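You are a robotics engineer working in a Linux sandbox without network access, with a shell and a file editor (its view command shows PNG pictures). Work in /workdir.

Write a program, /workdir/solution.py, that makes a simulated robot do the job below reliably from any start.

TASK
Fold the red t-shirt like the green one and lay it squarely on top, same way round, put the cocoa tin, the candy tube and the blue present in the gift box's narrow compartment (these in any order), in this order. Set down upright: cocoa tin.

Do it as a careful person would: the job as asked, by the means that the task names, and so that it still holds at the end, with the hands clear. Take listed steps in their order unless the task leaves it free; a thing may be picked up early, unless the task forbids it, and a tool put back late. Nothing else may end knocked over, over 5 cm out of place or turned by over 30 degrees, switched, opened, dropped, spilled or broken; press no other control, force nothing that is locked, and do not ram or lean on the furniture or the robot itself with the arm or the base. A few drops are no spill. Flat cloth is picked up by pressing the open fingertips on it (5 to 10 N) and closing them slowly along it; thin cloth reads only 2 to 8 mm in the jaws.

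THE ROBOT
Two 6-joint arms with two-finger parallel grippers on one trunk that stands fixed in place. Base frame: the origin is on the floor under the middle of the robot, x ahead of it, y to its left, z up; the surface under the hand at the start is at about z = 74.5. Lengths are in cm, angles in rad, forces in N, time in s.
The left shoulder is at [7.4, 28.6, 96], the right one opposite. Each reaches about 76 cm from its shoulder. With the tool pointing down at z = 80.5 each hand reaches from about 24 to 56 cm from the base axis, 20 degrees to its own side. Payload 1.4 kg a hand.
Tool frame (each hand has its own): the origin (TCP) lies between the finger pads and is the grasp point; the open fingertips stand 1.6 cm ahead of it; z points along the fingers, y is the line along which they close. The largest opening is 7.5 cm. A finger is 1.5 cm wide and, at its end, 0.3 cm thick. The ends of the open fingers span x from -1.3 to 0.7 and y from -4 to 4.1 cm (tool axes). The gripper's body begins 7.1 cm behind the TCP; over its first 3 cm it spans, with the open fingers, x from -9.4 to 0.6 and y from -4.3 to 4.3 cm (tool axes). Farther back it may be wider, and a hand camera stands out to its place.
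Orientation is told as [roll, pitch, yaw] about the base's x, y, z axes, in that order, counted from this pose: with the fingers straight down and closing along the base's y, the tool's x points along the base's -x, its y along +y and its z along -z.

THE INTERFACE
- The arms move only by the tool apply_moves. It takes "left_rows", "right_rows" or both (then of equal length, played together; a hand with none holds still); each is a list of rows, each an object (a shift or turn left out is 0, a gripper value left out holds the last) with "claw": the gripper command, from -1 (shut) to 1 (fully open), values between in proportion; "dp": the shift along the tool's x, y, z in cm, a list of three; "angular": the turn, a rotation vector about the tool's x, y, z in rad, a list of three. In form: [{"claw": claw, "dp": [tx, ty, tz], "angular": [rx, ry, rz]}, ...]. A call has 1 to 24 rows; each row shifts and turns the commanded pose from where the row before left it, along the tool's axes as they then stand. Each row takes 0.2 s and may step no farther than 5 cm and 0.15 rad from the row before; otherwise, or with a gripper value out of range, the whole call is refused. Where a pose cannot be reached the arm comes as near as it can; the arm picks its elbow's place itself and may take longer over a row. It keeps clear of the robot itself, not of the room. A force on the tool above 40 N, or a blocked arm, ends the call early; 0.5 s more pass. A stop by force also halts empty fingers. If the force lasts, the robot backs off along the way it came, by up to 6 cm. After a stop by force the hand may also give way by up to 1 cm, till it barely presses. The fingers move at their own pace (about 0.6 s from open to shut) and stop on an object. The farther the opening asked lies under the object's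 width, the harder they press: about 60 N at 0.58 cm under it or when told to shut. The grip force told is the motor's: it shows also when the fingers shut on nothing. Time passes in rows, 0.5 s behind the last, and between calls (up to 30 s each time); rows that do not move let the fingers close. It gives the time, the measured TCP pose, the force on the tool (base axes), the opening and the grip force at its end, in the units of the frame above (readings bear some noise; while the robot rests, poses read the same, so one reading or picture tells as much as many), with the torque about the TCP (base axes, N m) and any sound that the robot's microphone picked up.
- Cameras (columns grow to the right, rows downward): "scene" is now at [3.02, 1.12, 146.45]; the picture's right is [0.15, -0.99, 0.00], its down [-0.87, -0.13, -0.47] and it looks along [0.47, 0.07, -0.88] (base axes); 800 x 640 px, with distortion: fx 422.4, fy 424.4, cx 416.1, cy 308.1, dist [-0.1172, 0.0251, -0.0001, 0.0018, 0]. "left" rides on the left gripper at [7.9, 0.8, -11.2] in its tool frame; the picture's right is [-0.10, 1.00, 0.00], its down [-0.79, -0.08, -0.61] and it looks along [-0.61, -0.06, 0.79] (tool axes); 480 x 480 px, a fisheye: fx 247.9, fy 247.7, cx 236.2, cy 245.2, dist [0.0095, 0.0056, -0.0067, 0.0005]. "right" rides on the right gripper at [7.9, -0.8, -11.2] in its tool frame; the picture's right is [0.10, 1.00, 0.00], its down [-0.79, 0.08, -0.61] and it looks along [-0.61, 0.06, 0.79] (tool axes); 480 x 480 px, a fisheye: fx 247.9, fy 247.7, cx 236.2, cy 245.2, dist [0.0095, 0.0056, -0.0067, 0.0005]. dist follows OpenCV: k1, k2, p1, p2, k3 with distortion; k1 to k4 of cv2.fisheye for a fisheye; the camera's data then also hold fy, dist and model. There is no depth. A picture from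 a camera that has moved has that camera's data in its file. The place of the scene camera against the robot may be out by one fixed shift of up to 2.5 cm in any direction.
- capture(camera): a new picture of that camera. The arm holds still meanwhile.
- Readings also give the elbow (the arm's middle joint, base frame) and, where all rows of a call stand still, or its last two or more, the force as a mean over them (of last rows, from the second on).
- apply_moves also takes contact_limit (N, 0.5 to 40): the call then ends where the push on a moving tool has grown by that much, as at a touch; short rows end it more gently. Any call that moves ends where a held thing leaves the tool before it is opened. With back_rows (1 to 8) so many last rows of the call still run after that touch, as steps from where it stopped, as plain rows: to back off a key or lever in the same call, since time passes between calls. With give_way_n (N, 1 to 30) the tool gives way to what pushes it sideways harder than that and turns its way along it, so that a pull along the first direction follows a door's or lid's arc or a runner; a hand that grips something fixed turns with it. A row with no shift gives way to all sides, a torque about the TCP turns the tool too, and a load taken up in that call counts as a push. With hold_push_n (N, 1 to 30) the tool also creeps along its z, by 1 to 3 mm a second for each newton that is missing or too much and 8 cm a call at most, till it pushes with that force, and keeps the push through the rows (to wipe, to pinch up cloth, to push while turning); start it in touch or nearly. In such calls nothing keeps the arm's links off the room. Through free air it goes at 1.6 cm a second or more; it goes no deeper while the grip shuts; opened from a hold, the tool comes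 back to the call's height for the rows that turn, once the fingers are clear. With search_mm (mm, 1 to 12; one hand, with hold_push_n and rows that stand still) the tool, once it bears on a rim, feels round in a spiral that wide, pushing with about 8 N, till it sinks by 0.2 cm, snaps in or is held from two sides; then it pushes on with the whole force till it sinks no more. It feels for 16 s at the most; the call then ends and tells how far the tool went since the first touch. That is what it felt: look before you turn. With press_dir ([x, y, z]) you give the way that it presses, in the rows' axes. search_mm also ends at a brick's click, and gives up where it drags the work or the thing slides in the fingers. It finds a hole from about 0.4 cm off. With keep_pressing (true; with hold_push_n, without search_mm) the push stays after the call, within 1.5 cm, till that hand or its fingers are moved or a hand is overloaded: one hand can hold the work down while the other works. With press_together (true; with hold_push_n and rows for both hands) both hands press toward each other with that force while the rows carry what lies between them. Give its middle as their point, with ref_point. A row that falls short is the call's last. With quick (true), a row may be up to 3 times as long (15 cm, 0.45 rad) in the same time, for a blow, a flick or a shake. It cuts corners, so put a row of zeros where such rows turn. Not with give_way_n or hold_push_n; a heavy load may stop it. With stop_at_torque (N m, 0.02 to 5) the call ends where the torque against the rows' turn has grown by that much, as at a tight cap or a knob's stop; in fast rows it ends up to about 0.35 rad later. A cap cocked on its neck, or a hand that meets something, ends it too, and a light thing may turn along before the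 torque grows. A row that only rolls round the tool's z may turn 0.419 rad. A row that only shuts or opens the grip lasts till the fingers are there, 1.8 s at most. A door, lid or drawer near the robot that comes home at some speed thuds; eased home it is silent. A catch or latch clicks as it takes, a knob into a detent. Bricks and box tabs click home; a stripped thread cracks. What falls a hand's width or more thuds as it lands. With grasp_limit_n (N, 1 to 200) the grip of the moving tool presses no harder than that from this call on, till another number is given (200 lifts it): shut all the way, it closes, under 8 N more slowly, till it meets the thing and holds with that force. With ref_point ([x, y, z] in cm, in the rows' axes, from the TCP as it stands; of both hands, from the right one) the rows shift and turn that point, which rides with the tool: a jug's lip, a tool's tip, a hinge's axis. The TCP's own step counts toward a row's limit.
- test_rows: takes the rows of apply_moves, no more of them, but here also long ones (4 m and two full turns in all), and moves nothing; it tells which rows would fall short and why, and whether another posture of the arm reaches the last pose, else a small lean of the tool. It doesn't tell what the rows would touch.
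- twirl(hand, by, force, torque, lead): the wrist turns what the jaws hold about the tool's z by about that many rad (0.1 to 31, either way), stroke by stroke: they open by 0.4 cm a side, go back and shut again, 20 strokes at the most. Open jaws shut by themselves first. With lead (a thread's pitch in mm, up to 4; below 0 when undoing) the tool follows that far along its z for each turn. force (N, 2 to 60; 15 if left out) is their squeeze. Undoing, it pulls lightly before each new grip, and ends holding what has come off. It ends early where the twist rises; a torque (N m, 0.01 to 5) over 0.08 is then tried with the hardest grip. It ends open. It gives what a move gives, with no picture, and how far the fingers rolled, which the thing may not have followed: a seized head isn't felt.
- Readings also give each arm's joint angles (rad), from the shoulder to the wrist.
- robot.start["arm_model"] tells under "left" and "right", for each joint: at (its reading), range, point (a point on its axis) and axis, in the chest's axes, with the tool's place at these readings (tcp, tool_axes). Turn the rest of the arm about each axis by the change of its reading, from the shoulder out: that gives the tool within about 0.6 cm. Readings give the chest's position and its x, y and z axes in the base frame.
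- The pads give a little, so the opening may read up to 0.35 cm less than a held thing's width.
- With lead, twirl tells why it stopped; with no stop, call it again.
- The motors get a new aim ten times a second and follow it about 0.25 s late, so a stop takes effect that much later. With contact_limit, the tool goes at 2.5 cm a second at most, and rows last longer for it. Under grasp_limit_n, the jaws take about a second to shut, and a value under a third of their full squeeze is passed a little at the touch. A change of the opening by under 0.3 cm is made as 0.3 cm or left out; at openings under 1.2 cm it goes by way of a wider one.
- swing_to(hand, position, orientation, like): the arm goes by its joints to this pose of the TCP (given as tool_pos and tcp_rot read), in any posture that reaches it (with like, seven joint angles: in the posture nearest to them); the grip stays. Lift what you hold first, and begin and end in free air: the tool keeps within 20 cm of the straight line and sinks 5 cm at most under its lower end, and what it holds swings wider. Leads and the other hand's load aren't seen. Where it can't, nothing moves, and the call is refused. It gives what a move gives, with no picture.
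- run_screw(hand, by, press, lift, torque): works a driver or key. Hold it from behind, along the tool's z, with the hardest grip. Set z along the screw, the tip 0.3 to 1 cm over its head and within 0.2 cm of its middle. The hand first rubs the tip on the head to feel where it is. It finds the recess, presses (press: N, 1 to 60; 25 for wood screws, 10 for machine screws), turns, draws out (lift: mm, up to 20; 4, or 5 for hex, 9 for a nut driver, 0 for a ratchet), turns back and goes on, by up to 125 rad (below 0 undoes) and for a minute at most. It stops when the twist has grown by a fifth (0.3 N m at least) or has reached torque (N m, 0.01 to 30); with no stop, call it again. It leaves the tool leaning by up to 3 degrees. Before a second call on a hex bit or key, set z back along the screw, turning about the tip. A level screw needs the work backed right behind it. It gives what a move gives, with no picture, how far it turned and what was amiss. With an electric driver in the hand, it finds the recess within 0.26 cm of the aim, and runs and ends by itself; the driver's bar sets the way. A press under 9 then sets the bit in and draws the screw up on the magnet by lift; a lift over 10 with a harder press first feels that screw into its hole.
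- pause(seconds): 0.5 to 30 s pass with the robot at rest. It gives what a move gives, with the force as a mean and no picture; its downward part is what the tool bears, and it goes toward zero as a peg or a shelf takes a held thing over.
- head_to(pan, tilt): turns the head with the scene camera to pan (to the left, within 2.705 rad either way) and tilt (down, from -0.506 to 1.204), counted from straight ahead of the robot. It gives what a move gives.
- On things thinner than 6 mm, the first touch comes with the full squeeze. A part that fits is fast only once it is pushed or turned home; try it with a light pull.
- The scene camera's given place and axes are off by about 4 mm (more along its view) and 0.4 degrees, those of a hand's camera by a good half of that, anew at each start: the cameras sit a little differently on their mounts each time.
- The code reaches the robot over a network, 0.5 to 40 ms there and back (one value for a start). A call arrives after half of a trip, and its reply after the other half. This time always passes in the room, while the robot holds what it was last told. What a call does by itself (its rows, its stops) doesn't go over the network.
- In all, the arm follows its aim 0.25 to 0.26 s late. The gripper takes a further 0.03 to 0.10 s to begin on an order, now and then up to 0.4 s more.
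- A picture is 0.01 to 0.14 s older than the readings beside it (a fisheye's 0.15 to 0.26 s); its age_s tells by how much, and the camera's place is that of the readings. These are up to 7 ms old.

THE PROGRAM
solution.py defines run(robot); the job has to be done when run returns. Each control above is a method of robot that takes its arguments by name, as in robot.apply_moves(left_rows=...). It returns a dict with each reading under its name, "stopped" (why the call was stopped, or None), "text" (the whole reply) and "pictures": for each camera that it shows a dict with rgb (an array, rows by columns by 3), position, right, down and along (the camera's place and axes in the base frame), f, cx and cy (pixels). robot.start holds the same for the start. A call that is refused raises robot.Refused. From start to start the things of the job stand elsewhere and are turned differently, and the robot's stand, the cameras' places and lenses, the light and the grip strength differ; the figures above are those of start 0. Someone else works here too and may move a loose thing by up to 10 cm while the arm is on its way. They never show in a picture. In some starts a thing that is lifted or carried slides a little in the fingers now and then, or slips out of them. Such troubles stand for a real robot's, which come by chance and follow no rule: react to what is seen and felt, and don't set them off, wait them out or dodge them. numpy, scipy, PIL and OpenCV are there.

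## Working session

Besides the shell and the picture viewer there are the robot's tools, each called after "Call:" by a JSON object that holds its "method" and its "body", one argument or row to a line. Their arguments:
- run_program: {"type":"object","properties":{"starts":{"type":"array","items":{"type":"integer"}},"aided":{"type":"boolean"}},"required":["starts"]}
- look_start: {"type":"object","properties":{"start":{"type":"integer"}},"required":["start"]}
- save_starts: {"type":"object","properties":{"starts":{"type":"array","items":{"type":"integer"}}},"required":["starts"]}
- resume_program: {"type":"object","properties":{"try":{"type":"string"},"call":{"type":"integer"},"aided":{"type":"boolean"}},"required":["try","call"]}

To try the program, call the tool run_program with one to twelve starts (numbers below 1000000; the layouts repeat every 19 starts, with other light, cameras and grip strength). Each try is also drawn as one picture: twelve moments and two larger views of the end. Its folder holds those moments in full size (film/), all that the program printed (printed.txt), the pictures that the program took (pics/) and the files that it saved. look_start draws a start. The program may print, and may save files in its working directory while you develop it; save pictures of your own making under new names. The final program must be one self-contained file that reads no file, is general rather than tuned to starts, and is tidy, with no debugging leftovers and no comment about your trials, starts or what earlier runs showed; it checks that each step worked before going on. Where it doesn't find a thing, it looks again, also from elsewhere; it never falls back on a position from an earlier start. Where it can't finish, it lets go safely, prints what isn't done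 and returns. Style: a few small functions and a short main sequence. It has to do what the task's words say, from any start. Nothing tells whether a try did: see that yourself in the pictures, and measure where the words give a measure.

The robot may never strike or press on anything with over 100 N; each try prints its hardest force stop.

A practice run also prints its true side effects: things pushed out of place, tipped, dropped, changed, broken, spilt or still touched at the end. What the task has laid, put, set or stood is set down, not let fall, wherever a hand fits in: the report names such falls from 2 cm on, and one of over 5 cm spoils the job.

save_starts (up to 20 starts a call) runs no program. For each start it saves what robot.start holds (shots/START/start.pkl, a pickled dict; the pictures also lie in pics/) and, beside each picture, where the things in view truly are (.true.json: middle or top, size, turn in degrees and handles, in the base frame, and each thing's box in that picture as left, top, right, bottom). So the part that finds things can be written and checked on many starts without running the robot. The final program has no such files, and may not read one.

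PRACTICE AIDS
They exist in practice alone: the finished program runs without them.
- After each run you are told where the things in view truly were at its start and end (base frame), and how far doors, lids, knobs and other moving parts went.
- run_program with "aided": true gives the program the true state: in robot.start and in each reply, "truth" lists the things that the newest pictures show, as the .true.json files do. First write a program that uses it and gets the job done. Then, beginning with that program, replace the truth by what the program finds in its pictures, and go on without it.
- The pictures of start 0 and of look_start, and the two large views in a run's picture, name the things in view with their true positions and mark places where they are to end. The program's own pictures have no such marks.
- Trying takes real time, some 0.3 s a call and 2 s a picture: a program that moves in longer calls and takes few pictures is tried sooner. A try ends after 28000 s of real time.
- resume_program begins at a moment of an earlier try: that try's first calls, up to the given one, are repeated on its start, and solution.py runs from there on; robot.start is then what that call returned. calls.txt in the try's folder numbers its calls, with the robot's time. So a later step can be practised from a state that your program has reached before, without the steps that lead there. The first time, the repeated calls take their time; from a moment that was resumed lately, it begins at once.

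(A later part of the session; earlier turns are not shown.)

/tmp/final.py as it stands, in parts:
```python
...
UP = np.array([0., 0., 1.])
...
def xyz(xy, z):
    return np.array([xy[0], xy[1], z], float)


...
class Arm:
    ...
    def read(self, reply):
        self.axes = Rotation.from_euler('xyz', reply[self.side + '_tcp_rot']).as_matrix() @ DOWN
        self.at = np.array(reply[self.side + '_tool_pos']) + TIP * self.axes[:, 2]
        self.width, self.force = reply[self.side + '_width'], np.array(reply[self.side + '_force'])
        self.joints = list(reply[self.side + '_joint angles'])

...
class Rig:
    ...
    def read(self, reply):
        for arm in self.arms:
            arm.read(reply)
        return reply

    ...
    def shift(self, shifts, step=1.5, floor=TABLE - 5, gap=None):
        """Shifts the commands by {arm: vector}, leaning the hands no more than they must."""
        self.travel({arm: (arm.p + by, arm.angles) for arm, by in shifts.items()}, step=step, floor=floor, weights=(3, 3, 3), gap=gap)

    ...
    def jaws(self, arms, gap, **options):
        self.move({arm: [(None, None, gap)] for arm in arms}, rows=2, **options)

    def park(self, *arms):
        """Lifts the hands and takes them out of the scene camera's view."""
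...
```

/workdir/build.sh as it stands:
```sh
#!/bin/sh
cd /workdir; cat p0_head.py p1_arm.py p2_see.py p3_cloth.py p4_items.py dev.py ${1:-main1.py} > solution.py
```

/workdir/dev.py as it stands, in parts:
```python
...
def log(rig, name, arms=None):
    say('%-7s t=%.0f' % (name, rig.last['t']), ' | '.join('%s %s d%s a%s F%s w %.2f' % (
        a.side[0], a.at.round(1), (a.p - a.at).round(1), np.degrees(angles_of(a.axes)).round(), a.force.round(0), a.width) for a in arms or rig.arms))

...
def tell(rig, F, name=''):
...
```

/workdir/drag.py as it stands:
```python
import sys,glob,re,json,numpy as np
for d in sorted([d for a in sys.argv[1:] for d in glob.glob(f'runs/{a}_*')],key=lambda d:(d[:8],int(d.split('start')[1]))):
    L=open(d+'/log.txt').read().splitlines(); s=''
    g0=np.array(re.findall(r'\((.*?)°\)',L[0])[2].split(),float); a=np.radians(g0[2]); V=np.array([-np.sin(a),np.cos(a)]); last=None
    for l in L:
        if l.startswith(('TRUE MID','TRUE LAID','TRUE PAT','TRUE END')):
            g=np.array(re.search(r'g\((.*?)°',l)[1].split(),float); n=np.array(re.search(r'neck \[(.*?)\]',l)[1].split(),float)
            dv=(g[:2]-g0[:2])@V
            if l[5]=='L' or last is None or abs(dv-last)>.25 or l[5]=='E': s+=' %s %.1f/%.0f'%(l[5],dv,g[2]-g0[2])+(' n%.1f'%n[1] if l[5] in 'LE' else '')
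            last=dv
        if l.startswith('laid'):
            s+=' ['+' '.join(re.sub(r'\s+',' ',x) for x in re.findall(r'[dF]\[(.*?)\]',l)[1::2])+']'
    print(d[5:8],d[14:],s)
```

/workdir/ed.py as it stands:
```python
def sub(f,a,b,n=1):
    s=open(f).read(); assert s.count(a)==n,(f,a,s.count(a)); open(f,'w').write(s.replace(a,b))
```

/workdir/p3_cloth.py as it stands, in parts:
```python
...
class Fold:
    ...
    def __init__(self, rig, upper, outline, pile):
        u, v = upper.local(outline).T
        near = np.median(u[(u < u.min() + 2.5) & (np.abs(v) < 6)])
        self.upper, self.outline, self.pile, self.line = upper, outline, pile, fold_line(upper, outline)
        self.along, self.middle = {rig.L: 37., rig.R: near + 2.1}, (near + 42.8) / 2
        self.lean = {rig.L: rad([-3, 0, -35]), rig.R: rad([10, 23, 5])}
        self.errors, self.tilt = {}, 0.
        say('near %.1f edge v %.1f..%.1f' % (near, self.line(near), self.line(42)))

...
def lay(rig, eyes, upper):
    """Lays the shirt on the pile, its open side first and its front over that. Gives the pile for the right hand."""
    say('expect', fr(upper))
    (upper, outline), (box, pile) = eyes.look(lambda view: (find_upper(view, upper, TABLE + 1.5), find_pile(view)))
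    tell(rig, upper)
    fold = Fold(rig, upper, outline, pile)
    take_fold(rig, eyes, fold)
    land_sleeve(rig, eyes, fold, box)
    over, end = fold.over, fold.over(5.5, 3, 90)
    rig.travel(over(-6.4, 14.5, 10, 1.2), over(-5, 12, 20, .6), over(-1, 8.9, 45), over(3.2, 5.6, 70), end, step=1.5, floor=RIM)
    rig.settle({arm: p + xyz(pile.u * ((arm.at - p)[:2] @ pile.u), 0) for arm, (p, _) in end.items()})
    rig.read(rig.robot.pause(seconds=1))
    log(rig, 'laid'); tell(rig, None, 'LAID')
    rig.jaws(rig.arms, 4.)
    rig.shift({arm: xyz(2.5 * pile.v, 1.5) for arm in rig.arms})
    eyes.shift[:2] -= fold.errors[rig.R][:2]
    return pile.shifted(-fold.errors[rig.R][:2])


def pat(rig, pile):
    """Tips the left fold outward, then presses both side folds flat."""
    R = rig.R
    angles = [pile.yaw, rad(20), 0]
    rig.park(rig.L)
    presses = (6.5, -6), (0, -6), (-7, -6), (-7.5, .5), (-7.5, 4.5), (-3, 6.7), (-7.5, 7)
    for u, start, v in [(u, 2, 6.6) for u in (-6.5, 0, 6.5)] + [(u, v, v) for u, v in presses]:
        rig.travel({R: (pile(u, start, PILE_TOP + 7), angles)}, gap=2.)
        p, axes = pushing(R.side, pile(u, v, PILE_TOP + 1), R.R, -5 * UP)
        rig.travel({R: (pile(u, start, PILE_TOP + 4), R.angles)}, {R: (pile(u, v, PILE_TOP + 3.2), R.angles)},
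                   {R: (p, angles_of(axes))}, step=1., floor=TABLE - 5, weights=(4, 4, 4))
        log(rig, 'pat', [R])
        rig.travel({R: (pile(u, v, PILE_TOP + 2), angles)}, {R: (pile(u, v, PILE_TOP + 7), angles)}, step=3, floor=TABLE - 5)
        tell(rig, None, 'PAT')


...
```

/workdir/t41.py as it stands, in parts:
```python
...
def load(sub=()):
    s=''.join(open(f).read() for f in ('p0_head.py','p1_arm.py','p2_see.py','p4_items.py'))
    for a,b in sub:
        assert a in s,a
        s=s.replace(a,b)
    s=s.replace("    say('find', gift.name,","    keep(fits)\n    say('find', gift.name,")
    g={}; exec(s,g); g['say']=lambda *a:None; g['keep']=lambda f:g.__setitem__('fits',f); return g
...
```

```bash
cd /workdir && python - <<'E'
import json
for t in json.load(open('shots/0/pics/000_scene.true.json'))['things']:
    if 'shirt' in t['name']: print(t)
E
cat main5.py; grep -h "^off" runs/0{39,41,45}_*/log.txt | awk '{printf "%s/%s ",$2,$4}'; echo; grep -h "^laid" runs/0{41,45}_*/log.txt | cut -c14-90
```

```text
{'name': 'red t-shirt', 'centre': [45.0, 32.1, 74.7], 'corners': [[56.9, 57.1, 74.8], [22.1, 49.1, 74.7], [21.6, 15.8, 74.7], [56.1, 6.7, 74.8]], 'top_z': 75.4, 'own_corners': [[21.6, 15.8, 74.7], [22.1, 49.1, 74.7], [56.9, 57.1, 74.8], [56.1, 6.7, 74.8]], 'lies_open': 1.0, 'neck': [65.3, 31.8, 74.7], 'box': [191, 214, 387, 401]}
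{'name': 'folded green t-shirt', 'centre': [42.9, -13.9, 75.9], 'size': [18.9, 22.9, 2.1], 'yaw': -89.0, 'tilt': 0, 'foot_top_z': [74.9, 77.0], 'box': [482, 258, 579, 370]}


# ---------------------------------------------------------------- the job

def retried(step, rig, eyes, *facts):
    """Runs a step of the folding; after trouble it lets go and begins that step anew, with a fresh look."""
    for _ in range(2):
        try:
            return step(rig, eyes, *facts)
        except Trouble as trouble:
            log(rig, 'RETRY'); say(trouble)
            rig.let_go()
    return step(rig, eyes, *facts)


def run(robot):
    rig = Rig(robot)
    eyes = Eyes(rig)
    G = true_frame(robot.start, 'folded green'); say('true', fr(shirt_frame(robot.start)), fr(true_frame(robot.start, 'flat gift')), fr(G))
    undone = ['the red t-shirt', 'the gifts']
    try:
        eyes.look(lambda view: survey(eyes, view))
        upper = retried(half_fold, rig, eyes)
        upper = retried(side_fold, rig, eyes, upper)
        pile = retried(lay, rig, eyes, upper)
        pat(rig, pile)
        off, box = eyes.look(lambda view: (check_shirt(view, pile), find_box(view, pile.shifted(4.9 * pile.u))))
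        rig.read(robot.pause(seconds=.5)); tell(rig, None, 'END')
        undone = [f'the red t-shirt (an edge is {off:.1f} cm off)'] * int(off > 2.5) + ['the gifts']
    except (Trouble, robot.Refused) as trouble:
        log(rig, 'TROUBLE'); say(trouble)
        print('Stopped:', trouble)
        rig.let_go()
    print('Not done: ' + ', '.join(undone) if undone else 'Done.')
-0.0/0.0 -0.4/0.0 -1.6/0.0 -0.3/0.6 -2.9/0.0 -0.9/1.2 0.5/0.0 -0.9/0.0 -0.6/0.4 -0.7/0.0 -1.4/0.0 -0.5/0.6 -0.7/0.0 -0.7/0.0 1.8/0.0 0.5/-0.7 -0.6/0.0 -1.0/0.0 1.0/0.4 -1.5/0.0 0.5/0.6 1.4/0.0 -0.3/-0.5 1.1/0.0 0.9/-0.4 -2.6/0.0 -0.7/1.0 -3.1/0.0 -0.5/1.2 -0.7/0.0 -0.1/0.0 -2.4/0.0 -0.4/0.9 -0.9/0.0 2.1/0.0 0.1/-0.8 -0.2/0.0 0.7/0.0 -0.4/0.0 -0.5/0.0 -0.0/0.0 1.1/0.0 0.4/-0.4 -1.1/0.0 0.1/0.4 -0.6/0.0 -1.3/0.0 0.4/0.5 -1.5/0.0 -0.8/0.6 -0.1/0.0 -1.7/0.0 -0.3/0.7 2.4/0.0 0.9/-1.0 
 l [ 53.  -13.8  79.9] d[ 0.7  1.1 -1.4] a[  4.   9. -49.] F[-0. -0.  2.] w 0
 l [47.8 -8.3 80.3] d[ 0.4  0.7 -0.9] a[ -2.  -2. -42.] F[ 1. -1.  1.] w 0.64
 l [ 46.2 -12.4  79.3] d[ 0.4  0.4 -1.2] a[ -7.  -0. -48.] F[-3.  1.  2.] w 0
 l [51.6 -4.9 79.8] d[ 0.1  0.7 -1.7] a[ -7.   6. -44.] F[-1. -0.  1.] w 0.41
 l [34.7 -3.3 79.8] d[ 0.6  1.  -1.4] a[ -5.  -7. -35.] F[-2. -1.  1.] w 0.78
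 l [43.3 -4.6 79.9] d[ 1.   0.6 -1.2] a[-11.  -7. -40.] F[-5. -0.  1.] w 0.67
 l [ 51.9 -13.4  80.3] d[ 0.6  0.6 -0.5] a[ 10.   1. -49.] F[ 3. -3.  2.] w 0
 l [44.6 -1.7 79.4] d[ 0.9  0.6 -1.5] a[ -6.  -8. -37.] F[-4.  1.  2.] w 0.67
 l [53.4 -6.8 80.7] d[ 0.5  0.8 -1.4] a[  5.   3. -46.] F[ 1. -2.  1.] w 0.70
 l [46.5 -8.7 80.8] d[ 0.4  0.5 -1.5] a[ -4.  -3. -44.] F[-1.  0.  2.] w 0.88
 l [ 53.5 -16.9  80.4] d[ 0.9  0.8 -1.7] a[-15.  26. -53.] F[-4.  2.  2.] w 0
 l [46.4 -6.  78.8] d[ 0.9  0.5 -1.3] a[ -5.  -4. -42.] F[-5.  1.  2.] w 0.75
 l [48.8 -9.9 80.4] d[ 0.5  0.6 -1.9] a[ -4.   2. -46.] F[-0. -1.  2.] w 0.77
 l [46.1 -4.  79.9] d[ 0.4  0.5 -1.1] a[ -7.  -4. -42.] F[ 0. -1.  2.] w 0.72
 l [43.6 -8.1 78.8] d[ 0.6  0.5 -1.2] a[ -1.  -9. -37.] F[-6.  2.  2.] w 0.60
 l [47.2 -9.9 79.7] d[ 0.5  0.6 -1.6] a[-13.   4. -48.] F[-1.  0.  2.] w 0.76
 l [43.3 -8.7 80. ] d[ 0.3  0.5 -1. ] a[-11.  -5. -46.] F[ 2. -1.  2.] w 0.70
 l [ 40.  -12.2  80.3] d[ 0.8  0.8 -2.1] a[ -3.  -7. -37.] F[-1. -1.  2.] w 0
 l [ 47.5 -12.4  79.9] d[ 0.9  1.  -1.5] a[ 11.  -5. -39.] F[ 0. -2.  2.] w 0
 l [51.4 -3.8 79.9] d[-0.2  0.6 -1.7] a[ -8.   6. -44.] F[0. 1. 1.] w 0.59 | 
 l [43.6 -4.8 80.1] d[ 0.6  0.6 -1.8] a[-12.  -4. -42.] F[-2. -1.  2.] w 0.70
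 l [44.7 -1.1 79.3] d[ 0.8  0.5 -1.4] a[ -7.  -7. -37.] F[-4. -0.  2.] w 0.70
 l [52.9 -6.7 80.3] d[ 1.3  0.8 -1.1] a[  6.   2. -45.] F[-6.  2.  2.] w 0.66
 l [ 53.8 -16.2  80.4] d[ 0.6  0.7 -1.7] a[-18.  28. -51.] F[-2.  2.  2.] w 0
```

```bash
cd /workdir && python - <<'E'
from ed import sub
sub('p3_cloth.py',"""    rig.jaws(rig.arms, 4.)
    rig.shift({arm: xyz(2.5 * pile.v, 1.5) for arm in rig.arms})
""","""    rig.shift({arm: (arm.at[2] + 1 - arm.p[2]) * UP for arm in rig.arms}, step=.6, gap=3.6)
    log(rig, 'open'); tell(rig, None, 'OPEN')
    rig.shift({arm: xyz(2.8 * pile.v, .8) for arm in rig.arms})
    log(rig, 'off'); tell(rig, None, 'OFF')
""")
sub('p3_cloth.py',"""    rig.park(rig.L)
    presses""","""    rig.park(rig.L)
    tell(rig, None, 'GONE')
    presses""")
s=open('p3_cloth.py').read()
s=s.replace("0, 1.2)","0, 1.1)").replace("10, 1.2)","10, 1.1)").replace("(near + 42.8) / 2","(near + 42.4) / 2")
open('p3_cloth.py','w').write(s)
s=open('drag.py').read()
s=s.replace("('TRUE MID','TRUE LAID','TRUE PAT','TRUE END')","('TRUE LAID','TRUE OPEN','TRUE OFF','TRUE GONE','TRUE PAT','TRUE END')").replace("(l[5],dv","(l[5:7],dv")
open('drag.py','w').write(s)
E
grep -n "1\.1)" p3_cloth.py; ./build.sh main5.py; python fake.py 5 | grep -v reachR
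```

```text
230:        rig.travel(over(4.6, 30, 0, .6), over(-2.6, 23, 0, 1.1), over(-6.6, 18.5, 0, 1.1), step=1.5, floor=RIM, weights=(1, 1, .5))
248:    rig.travel(over(-6.4, 14.5, 10, 1.1), over(-5, 12, 20, .6), over(-1, 8.9, 45), over(3.2, 5.6, 70), end, step=1.5, floor=RIM)
Not done: the gifts
5
   t=145
```

Call:
{"method": "run_program", "body": {
  "starts": [79,80,82,83,84,86,87,88,90,91,92,93],
  "aided": true
}}

```text
start 79: the program ran to its end; ended at 194 s after 131 calls; force stops 0; side effects: none; picture: runs/046_start79/film.png
truly, at the start (base frame, cm): red t-shirt middle [54.9, 36.4, 74.7], its own corners (two of the hem, then the upper outer ends) [[33.8, 17.2, 74.7], [30.0, 50.3, 74.7], [63.5, 62.7, 74.8], [69.2, 12.6, 74.8]], the middle of its top edge [75.1, 38.7, 74.7], 100% lying open; cocoa tin middle [51.3, -30.1, 77.5], turned 14.0 degrees; gift box's narrow compartment top [59.5, -9.4, 74.9], turned -91.0 degrees; candy tube middle [27.5, -27.6, 78.2], turned -157.0 degrees; blue present middle [37.7, -34.1, 76.3], turned -26.0 degrees; folded green t-shirt middle [41.4, -9.1, 75.9], turned -91.0 degrees; flat gift box middle [46.3, -9.2, 76.0], turned -91.0 degrees
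truly, at the end (base frame, cm): red t-shirt middle [40.1, -9.2, 78.2], its own corners (two of the hem, then the upper outer ends) [[47.3, -4.7, 78.4], [50.0, -12.6, 77.7], [43.1, -6.3, 77.1], [42.1, -11.0, 78.0]], the middle of its top edge [50.8, -10.7, 77.3], 27% lying open; cocoa tin middle [51.3, -30.1, 77.5], turned 14.0 degrees; gift box's narrow compartment top [59.5, -9.4, 74.9], turned -91.0 degrees; candy tube middle [27.5, -27.6, 78.2], turned -157.0 degrees; blue present middle [37.7, -34.1, 76.3], turned -26.0 degrees; folded green t-shirt middle [41.4, -9.1, 75.9], turned -91.0 degrees
Not done: the gifts

start 80: the program ran to its end; ended at 204 s after 137 calls; force stops 0; side effects: none; picture: runs/046_start80/film.png
truly, at the start (base frame, cm): red t-shirt middle [50.6, 29.2, 74.7], its own corners (two of the hem, then the upper outer ends) [[24.0, 18.9, 74.7], [32.3, 51.1, 74.7], [68.0, 50.8, 74.8], [55.4, 2.0, 74.8]], the middle of its top edge [70.2, 24.2, 74.7], 100% lying open; cocoa tin middle [32.0, -35.2, 77.5], turned -40.0 degrees; gift box's narrow compartment top [57.0, -12.5, 74.9], turned -83.0 degrees; candy tube middle [55.7, -35.7, 78.2], turned 23.0 degrees; blue present middle [40.7, -33.5, 76.3], turned 26.0 degrees; folded green t-shirt middle [39.0, -14.7, 75.9], turned -84.0 degrees; flat gift box middle [43.9, -14.0, 76.0], turned -83.0 degrees
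truly, at the end (base frame, cm): red t-shirt middle [37.2, -13.6, 78.2], its own corners (two of the hem, then the upper outer ends) [[42.5, -5.2, 79.0], [45.8, -15.5, 77.1], [38.5, -10.7, 77.1], [42.8, -15.7, 77.6]], the middle of its top edge [48.5, -12.9, 77.1], 29% lying open; cocoa tin middle [32.0, -35.2, 77.5], turned -40.0 degrees; gift box's narrow compartment top [57.0, -12.5, 74.9], turned -83.0 degrees; candy tube middle [55.7, -35.7, 78.2], turned 23.0 degrees; blue present middle [40.7, -33.5, 76.3], turned 26.0 degrees; folded green t-shirt middle [39.0, -14.7, 75.9], turned -84.0 degrees; flat gift box middle [43.9, -14.0, 76.0], turned -83.0 degrees
Not done: the gifts

start 82: the program ran to its end; ended at 208 s after 138 calls; force stops 0; side effects: none; picture: runs/046_start82/film.png
truly, at the start (base frame, cm): red t-shirt middle [48.3, 29.6, 74.7], its own corners (two of the hem, then the upper outer ends) [[22.6, 17.3, 74.7], [28.5, 50.1, 74.7], [64.1, 52.4, 74.8], [55.1, 2.7, 74.8]], the middle of its top edge [68.3, 26.0, 74.7], 100% lying open; cocoa tin middle [29.7, -40.2, 77.5], turned 3.0 degrees; gift box's narrow compartment top [55.5, -14.9, 74.9], turned -95.0 degrees; candy tube middle [35.6, -32.3, 78.2], turned 63.0 degrees; blue present middle [51.0, -41.0, 76.3], turned -109.0 degrees; folded green t-shirt middle [37.4, -13.3, 75.9], turned -96.0 degrees; flat gift box middle [42.3, -13.7, 76.0], turned -95.0 degrees
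truly, at the end (base frame, cm): red t-shirt middle [36.7, -12.7, 78.1], its own corners (two of the hem, then the upper outer ends) [[44.5, -9.6, 77.1], [46.4, -15.6, 77.1], [37.9, -10.1, 77.1], [38.8, -15.4, 77.5]], the middle of its top edge [47.4, -14.0, 78.1], 29% lying open; cocoa tin middle [29.7, -40.2, 77.5], turned 3.0 degrees; gift box's narrow compartment top [55.5, -14.9, 74.9], turned -95.0 degrees; candy tube middle [35.6, -32.3, 78.2], turned 63.0 degrees; blue present middle [51.0, -41.0, 76.3], turned -109.0 degrees; folded green t-shirt middle [37.4, -13.3, 75.9], turned -96.0 degrees; flat gift box middle [42.3, -13.7, 76.0], turned -95.0 degrees
Not done: the gifts

start 83: the program ran to its end; ended at 214 s after 143 calls; force stops 0; side effects: none; picture: runs/046_start83/film.png
truly, at the start (base frame, cm): red t-shirt middle [47.9, 31.0, 74.7], its own corners (two of the hem, then the upper outer ends) [[22.7, 17.7, 74.7], [27.2, 50.7, 74.7], [62.7, 54.5, 74.8], [55.9, 4.5, 74.8]], the middle of its top edge [68.0, 28.3, 74.7], 100% lying open; cocoa tin middle [24.0, -39.3, 77.5], turned 88.0 degrees; gift box's narrow compartment top [54.0, -17.9, 74.9], turned -87.0 degrees; candy tube middle [39.7, -40.9, 78.2], turned 132.0 degrees; blue present middle [48.9, -38.9, 76.3], turned -140.0 degrees; folded green t-shirt middle [35.8, -19.1, 75.9], turned -87.0 degrees; flat gift box middle [40.7, -18.7, 76.0], turned -87.0 degrees
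truly, at the end (base frame, cm): red t-shirt middle [34.4, -18.3, 78.0], its own corners (two of the hem, then the upper outer ends) [[41.8, -16.3, 78.2], [45.3, -21.1, 77.1], [36.6, -15.1, 77.1], [34.9, -21.1, 77.5]], the middle of its top edge [45.3, -18.6, 77.6], 30% lying open; cocoa tin middle [24.0, -39.3, 77.5], turned 88.0 degrees; gift box's narrow compartment top [54.0, -17.9, 74.9], turned -87.0 degrees; candy tube middle [39.7, -40.9, 78.2], turned 132.0 degrees; blue present middle [48.9, -38.9, 76.3], turned -140.0 degrees; folded green t-shirt middle [35.9, -19.0, 75.9], turned -87.0 degrees; flat gift box middle [40.7, -18.7, 76.0], turned -87.0 degrees
Not done: the gifts

start 84: the program ran to its end; ended at 201 s after 136 calls; force stops 0; side effects: none; picture: runs/046_start84/film.png
truly, at the start (base frame, cm): red t-shirt middle [46.8, 29.0, 74.7], its own corners (two of the hem, then the upper outer ends) [[24.1, 11.7, 74.7], [23.2, 45.0, 74.7], [57.6, 54.6, 74.8], [59.0, 4.1, 74.8]], the middle of its top edge [67.1, 29.6, 74.7], 100% lying open; cocoa tin middle [47.7, -40.4, 77.5], turned -120.0 degrees; gift box's narrow compartment top [61.8, -12.8, 74.9], turned -73.0 degrees; candy tube middle [25.7, -38.3, 78.2], turned 20.0 degrees; blue present middle [40.2, -39.4, 76.3], turned -79.0 degrees; folded green t-shirt middle [44.4, -18.1, 75.9], turned -74.0 degrees; flat gift box middle [49.1, -16.6, 76.0], turned -73.0 degrees
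truly, at the end (base frame, cm): red t-shirt middle [43.6, -18.4, 78.1], its own corners (two of the hem, then the upper outer ends) [[50.4, -15.6, 77.1], [55.0, -18.8, 77.1], [45.5, -14.8, 77.1], [45.9, -20.7, 78.1]], the middle of its top edge [53.9, -15.6, 77.6], 28% lying open; cocoa tin middle [47.7, -40.4, 77.5], turned -120.0 degrees; gift box's narrow compartment top [61.8, -12.8, 74.9], turned -73.0 degrees; candy tube middle [25.7, -38.3, 78.2], turned 20.0 degrees; blue present middle [40.2, -39.4, 76.3], turned -79.0 degrees; folded green t-shirt middle [44.4, -18.1, 75.9], turned -74.0 degrees; flat gift box middle [49.1, -16.6, 76.0], turned -73.0 degrees
Not done: the gifts

start 86: the program ran to its end; ended at 203 s after 137 calls; force stops 0; side effects: none; picture: runs/046_start86/film.png
truly, at the start (base frame, cm): red t-shirt middle [45.0, 30.3, 74.7], its own corners (two of the hem, then the upper outer ends) [[21.3, 14.4, 74.7], [22.5, 47.7, 74.7], [57.4, 55.1, 74.8], [55.6, 4.7, 74.8]], the middle of its top edge [65.3, 29.6, 74.7], 100% lying open; cocoa tin middle [21.1, -32.1, 77.5], turned 86.0 degrees; gift box's narrow compartment top [48.3, -9.9, 74.9], turned -89.0 degrees; candy tube middle [37.9, -28.5, 78.2], turned 172.0 degrees; blue present middle [46.2, -35.1, 76.3], turned -108.0 degrees; folded green t-shirt middle [30.1, -10.2, 75.9], turned -90.0 degrees; flat gift box middle [35.0, -10.1, 76.0], turned -89.0 degrees
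truly, at the end (base frame, cm): red t-shirt middle [29.7, -9.5, 78.2], its own corners (two of the hem, then the upper outer ends) [[38.6, -8.0, 78.2], [34.6, -12.2, 77.6], [32.1, -4.6, 77.1], [32.9, -10.6, 78.3]], the middle of its top edge [40.3, -10.2, 77.1], 28% lying open; cocoa tin middle [21.1, -32.1, 77.5], turned 86.0 degrees; gift box's narrow compartment top [48.3, -9.9, 74.9], turned -89.0 degrees; candy tube middle [37.9, -28.5, 78.2], turned 172.0 degrees; blue present middle [46.2, -35.1, 76.3], turned -108.0 degrees; folded green t-shirt middle [30.1, -10.2, 75.9], turned -90.0 degrees; flat gift box middle [35.0, -10.1, 76.0], turned -89.0 degrees
Not done: the gifts

start 87: the program ran to its end; ended at 225 s after 144 calls; force stops 0; side effects: none; picture: runs/046_start87/film.png
truly, at the start (base frame, cm): red t-shirt middle [47.8, 33.8, 74.7], its own corners (two of the hem, then the upper outer ends) [[23.4, 19.2, 74.7], [26.1, 52.3, 74.7], [61.3, 58.0, 74.8], [57.2, 7.8, 74.8]], the middle of its top edge [68.0, 32.2, 74.7], 100% lying open; cocoa tin middle [25.0, -34.4, 77.5], turned 103.0 degrees; gift box's narrow compartment top [56.3, -12.6, 74.9], turned -97.0 degrees; candy tube middle [32.9, -34.2, 78.2], turned -83.0 degrees; blue present middle [53.6, -36.7, 76.3], turned -22.0 degrees; folded green t-shirt middle [38.3, -10.5, 75.9], turned -97.0 degrees; flat gift box middle [43.2, -11.0, 76.0], turned -97.0 degrees
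truly, at the end (base frame, cm): red t-shirt middle [36.9, -9.4, 78.1], its own corners (two of the hem, then the upper outer ends) [[43.2, -6.3, 77.2], [44.9, -14.5, 77.1], [41.0, -10.1, 77.1], [39.0, -11.4, 77.6]], the middle of its top edge [47.4, -11.7, 77.1], 30% lying open; cocoa tin middle [25.0, -34.4, 77.5], turned 103.0 degrees; gift box's narrow compartment top [56.3, -12.6, 74.9], turned -97.0 degrees; candy tube middle [32.9, -34.2, 78.2], turned -83.0 degrees; blue present middle [53.6, -36.7, 76.3], turned -22.0 degrees; folded green t-shirt middle [38.3, -10.5, 75.9], turned -97.0 degrees; flat gift box middle [43.2, -11.0, 76.0], turned -97.0 degrees
Not done: the gifts

start 88: the program ran to its end; ended at 209 s after 136 calls; force stops 0; side effects: none; picture: runs/046_start88/film.png
truly, at the start (base frame, cm): red t-shirt middle [57.6, 34.0, 74.7], its own corners (two of the hem, then the upper outer ends) [[33.2, 19.3, 74.7], [35.8, 52.5, 74.7], [71.0, 58.3, 74.8], [67.1, 8.0, 74.8]], the middle of its top edge [77.8, 32.5, 74.7], 100% lying open; cocoa tin middle [33.1, -38.5, 77.5], turned 88.0 degrees; gift box's narrow compartment top [66.2, -15.6, 74.9], turned -79.0 degrees; candy tube middle [39.5, -41.2, 78.2], turned 111.0 degrees; blue present middle [53.7, -40.6, 76.3], turned 122.0 degrees; folded green t-shirt middle [48.4, -19.1, 75.9], turned -79.0 degrees; flat gift box middle [53.2, -18.1, 76.0], turned -79.0 degrees
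truly, at the end (base frame, cm): red t-shirt middle [46.8, -19.2, 78.1], its own corners (two of the hem, then the upper outer ends) [[54.2, -16.3, 78.0], [58.9, -22.7, 77.6], [48.2, -16.6, 77.1], [49.2, -22.5, 77.6]], the middle of its top edge [57.1, -17.6, 77.1], 29% lying open; cocoa tin middle [33.1, -38.5, 77.5], turned 88.0 degrees; gift box's narrow compartment top [66.2, -15.6, 74.9], turned -79.0 degrees; candy tube middle [39.5, -41.2, 78.2], turned 111.0 degrees; blue present middle [53.7, -40.6, 76.3], turned 122.0 degrees; folded green t-shirt middle [48.4, -19.1, 75.9], turned -79.0 degrees
Not done: the gifts

start 90: the program ran to its end; ended at 216 s after 143 calls; force stops 0; side effects: none; picture: runs/046_start90/film.png
truly, at the start (base frame, cm): red t-shirt middle [54.1, 32.3, 74.7], its own corners (two of the hem, then the upper outer ends) [[30.1, 16.9, 74.7], [31.9, 50.1, 74.7], [66.9, 56.8, 74.8], [64.2, 6.4, 74.8]], the middle of its top edge [74.4, 31.2, 74.7], 100% lying open; cocoa tin middle [53.6, -35.0, 77.5], turned 94.0 degrees; gift box's narrow compartment top [68.0, -10.5, 74.9], turned -83.0 degrees; candy tube middle [29.4, -20.3, 78.2], turned 56.0 degrees; blue present middle [31.1, -31.9, 76.3], turned -124.0 degrees; folded green t-shirt middle [50.0, -12.7, 75.9], turned -84.0 degrees; flat gift box middle [54.9, -12.1, 76.0], turned -83.0 degrees
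truly, at the end (base frame, cm): red t-shirt middle [48.6, -12.6, 78.2], its own corners (two of the hem, then the upper outer ends) [[54.9, -6.7, 78.7], [57.8, -14.0, 77.1], [51.1, -11.5, 77.0], [52.8, -15.7, 77.9]], the middle of its top edge [58.8, -11.5, 77.7], 29% lying open; cocoa tin middle [53.6, -35.0, 77.5], turned 94.0 degrees; gift box's narrow compartment top [68.0, -10.5, 74.9], turned -83.0 degrees; candy tube middle [29.4, -20.3, 78.2], turned 56.0 degrees; blue present middle [31.1, -31.9, 76.3], turned -124.0 degrees
Not done: the gifts

start 91: the program ran to its end; ended at 202 s after 134 calls; force stops 0; side effects: none; picture: runs/046_start91/film.png
truly, at the start (base frame, cm): red t-shirt middle [52.0, 33.0, 74.7], its own corners (two of the hem, then the upper outer ends) [[26.9, 19.5, 74.7], [31.2, 52.5, 74.7], [66.6, 56.6, 74.8], [60.1, 6.5, 74.8]], the middle of its top edge [72.1, 30.4, 74.7], 100% lying open; cocoa tin middle [50.7, -32.7, 77.5], turned -89.0 degrees; gift box's narrow compartment top [60.1, -13.5, 74.9], turned -89.0 degrees; candy tube middle [39.4, -33.3, 78.2], turned 152.0 degrees; blue present middle [30.5, -30.9, 76.3], turned 41.0 degrees; folded green t-shirt middle [42.0, -13.7, 75.9], turned -90.0 degrees; flat gift box middle [46.9, -13.6, 76.0], turned -89.0 degrees
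truly, at the end (base frame, cm): red t-shirt middle [40.4, -13.3, 78.0], its own corners (two of the hem, then the upper outer ends) [[50.0, -7.6, 77.5], [50.6, -17.7, 77.1], [42.1, -11.3, 77.1], [41.8, -15.4, 77.9]], the middle of its top edge [51.7, -14.1, 77.5], 29% lying open; cocoa tin middle [50.7, -32.7, 77.5], turned -89.0 degrees; gift box's narrow compartment top [60.1, -13.5, 74.9], turned -89.0 degrees; candy tube middle [39.4, -33.3, 78.2], turned 152.0 degrees; blue present middle [30.5, -30.9, 76.3], turned 41.0 degrees; folded green t-shirt middle [42.0, -13.7, 75.9], turned -90.0 degrees; flat gift box middle [46.9, -13.6, 76.0], turned -89.0 degrees
Not done: the gifts

start 92: the program ran to its end; ended at 218 s after 142 calls; force stops 0; side effects: none; picture: runs/046_start92/film.png
truly, at the start (base frame, cm): red t-shirt middle [53.6, 21.2, 74.7], its own corners (two of the hem, then the upper outer ends) [[32.2, 2.3, 74.7], [28.9, 35.4, 74.7], [62.5, 47.4, 74.8], [67.5, -2.8, 74.8]], the middle of its top edge [73.8, 23.2, 74.7], 100% lying open; cocoa tin middle [33.8, -44.0, 77.5], turned 58.0 degrees; gift box's narrow compartment top [65.6, -24.5, 74.9], turned -104.0 degrees; candy tube middle [56.2, -45.7, 78.2], turned -141.0 degrees; blue present middle [43.4, -45.0, 76.3], turned -163.0 degrees; folded green t-shirt middle [47.9, -20.2, 75.9], turned -104.0 degrees; flat gift box middle [52.7, -21.4, 76.0], turned -104.0 degrees
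truly, at the end (base frame, cm): red t-shirt middle [47.4, -20.1, 78.2], its own corners (two of the hem, then the upper outer ends) [[56.1, -19.5, 77.6], [56.0, -24.1, 77.3], [50.7, -19.6, 77.0], [45.1, -22.5, 77.8]], the middle of its top edge [57.7, -23.3, 77.7], 28% lying open; cocoa tin middle [33.8, -44.0, 77.5], turned 58.0 degrees; gift box's narrow compartment top [65.6, -24.5, 74.9], turned -104.0 degrees; candy tube middle [56.2, -45.7, 78.2], turned -141.0 degrees; blue present middle [43.4, -45.0, 76.3], turned -163.0 degrees; folded green t-shirt middle [47.9, -20.2, 75.9], turned -104.0 degrees
Not done: the gifts

start 93: the program ran to its end; ended at 193 s after 127 calls; force stops 0; side effects: none; picture: runs/046_start93/film.png
truly, at the start (base frame, cm): red t-shirt middle [55.4, 35.1, 74.7], its own corners (two of the hem, then the upper outer ends) [[33.5, 16.9, 74.7], [31.1, 50.1, 74.7], [65.1, 61.1, 74.8], [68.7, 10.8, 74.8]], the middle of its top edge [75.6, 36.6, 74.7], 100% lying open; cocoa tin middle [42.6, -30.1, 77.5], turned 56.0 degrees; gift box's narrow compartment top [59.6, -12.2, 74.9], turned -92.0 degrees; candy tube middle [54.2, -30.5, 78.2], turned -54.0 degrees; blue present middle [31.0, -30.8, 76.3], turned -25.0 degrees; folded green t-shirt middle [41.5, -11.6, 75.9], turned -92.0 degrees; flat gift box middle [46.4, -11.7, 76.0], turned -92.0 degrees
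truly, at the end (base frame, cm): red t-shirt middle [40.0, -11.4, 78.0], its own corners (two of the hem, then the upper outer ends) [[49.7, -9.8, 77.1], [49.2, -15.3, 77.1], [40.9, -8.3, 77.1], [40.3, -12.3, 77.7]], the middle of its top edge [51.3, -12.6, 77.5], 29% lying open; cocoa tin middle [42.6, -30.1, 77.5], turned 56.0 degrees; gift box's narrow compartment top [59.6, -12.2, 74.9], turned -92.0 degrees; candy tube middle [54.2, -30.5, 78.2], turned -54.0 degrees; blue present middle [31.0, -30.8, 76.3], turned -25.0 degrees; folded green t-shirt middle [41.5, -11.6, 75.9], turned -92.0 degrees
Not done: the gifts
```

```bash
cd /workdir; python sum.py 046; python drag.py 046; python fin.py v/f.png 6 10 79.5 $(ls -d runs/046_* | sort -t t -k3 -n)
```

```text
 79 -10.1,  9.0 -12.0, -7.9   8.6,-10.3   9.3,  7.5 n  9.4,-1.4 80.3 | 21.1 -7.6..-7.6 | 0.24, 0.24 0.22 0.72 0.74
 80 -11.3,  8.5 -11.2, -7.0   8.1, -9.2   9.5,  9.8 n  9.6, 0.8 80.6 | 20.5 -7.7..-7.4 | 0.25, 0.17 0.23 0.82 0.7
 82 -10.1,  9.7 -10.2, -9.8  11.4, -6.4   9.2,  9.3 n 10.0, 0.3 80.2 | 22.3 -7.8..-8.0 | 0.22, 0.26 0.22 0.8 0.74
 83 -10.9, 10.9 -11.5, -8.3   8.3,-10.0   9.1,  8.5 n  9.4,-0.1 80.0 | 21.4 -7.0..-8.1 | 0.25, 0.18 0.22 0.83 0.68
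 84 -10.6,  8.8 -10.2, -8.8   8.9,-10.0   9.1,  8.6 n  9.8,-0.2 80.1 | 21.5 -7.5..-7.2 | 0.22, 0.22 0.21 0.67 0.69
 86  -9.9,  9.0 -10.1, -7.9  10.0, -8.9   9.7,  8.6 n 10.2, 0.0 80.2 | 21.3 -7.3..-7.1 | 0.24, 0.2 0.2 0.83 0.49
 87  -9.4, 10.8 -11.4, -9.0   7.5, -9.7   8.9,  8.8 n  9.2,-0.1 80.6 | 21.2 -8.2..-7.4 | 0.23, 0.23 0.23 0.72 0.67 LAPSE [('right', "row 1 (row 1: the arm can't take that pose from this
 88 -11.2,  9.6 -11.0, -8.7   7.4,-10.7   9.5,  7.8 n  8.8,-0.2 80.1 | 22.0 -7.5..-7.1 | 0.22, 0.21 0.22 0.8 0.76
 90 -11.0,  6.9 -12.7, -7.5   6.2,-11.2   8.7,  9.2 n  8.9, 0.3 80.3 | 21.1 -8.0..-7.0 | 0.23, 0.2 0.2 0.86 0.66 LAPSE [('right', "row 1 (row 1: the arm can't take that pose from this
 91 -11.3, 10.2 -10.8, -8.5   9.4, -8.7   9.2,  8.6 n  9.7,-0.4 81.0 | 21.0 -7.6..-7.4 | 0.22, 0.22 0.2 0.84 0.8 LAPSE [('right', "row 1 (row 1: the arm can't take that pose from this
 92  -8.9,  9.6 -11.6, -7.7   8.0,-11.1   9.8,  8.3 n 10.3,-0.6 80.6 | 21.0 -7.2..-7.3 | 0.23, 0.22 0.22 0.78 0.6
 93 -10.2, 10.3 -12.3, -8.7   8.9, -9.9  10.3,  7.7 n  9.8,-0.7 80.2 | 21.1 -7.6..-7.6 | 0.21, 0.18 0.21 0.7 0.65
    -10.4   9.6 -11.3  -8.4   8.4  -9.9   9.2   8.6   9.6  -0.2  80.2
      0.7   1.1   0.8   0.7   1.3   1.2   0.4   0.6   0.5   0.5   0.3
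046 79  [-7. 3. 1. -0. -2. 1.] LA 0.0/0 n-1.7 EN 0.0/0 n-1.4
046 80  [-3. -0. 1. -1. -1. 0.] LA 0.0/0 n-0.4 EN 0.0/0 n0.8
046 82  [-1. -1. 1.  1. -3. 0.] LA 0.0/0 n-0.2 EN 0.0/0 n0.3
046 83  [ 4. -4. 1.  2. -1. -2.] LA 0.0/0 n0.0 EN 0.1/0 n-0.1
046 84  [-1. -1. 1.  0. -1. 0.] LA 0.0/0 n-1.1 EN 0.0/0 n-0.2
046 86  [-0. 0. 1. -0. -2. 0.] LA 0.0/0 n-0.5 EN 0.0/0 n0.0
046 87  [-1. -0. 1.  0. -1. -0.] LA 0.0/0 n-0.2 EN 0.0/0 n-0.1
046 88  [-6. 2. 1. 1. 1. 1.] LA 0.0/0 n-0.8 EN 0.0/0 n-0.2
046 90  [-1. -0. 3.  0. -2. 2.] LA 0.0/0 n-0.8 EN 0.0/0 n0.3
046 91  [-7. 1. 2. -0. -2. -1.] LA 0.0/0 n-0.8 EN 0.0/0 n-0.4
046 92  [-2. -1. 2.  2. -1. 2.] LA 0.0/0 n-0.7 EN 0.0/0 n-0.6
046 93  [ 0. -0. 1. -0. -4. -0.] LA 0.0/0 n-0.5 EN 0.0/0 n-0.7
```

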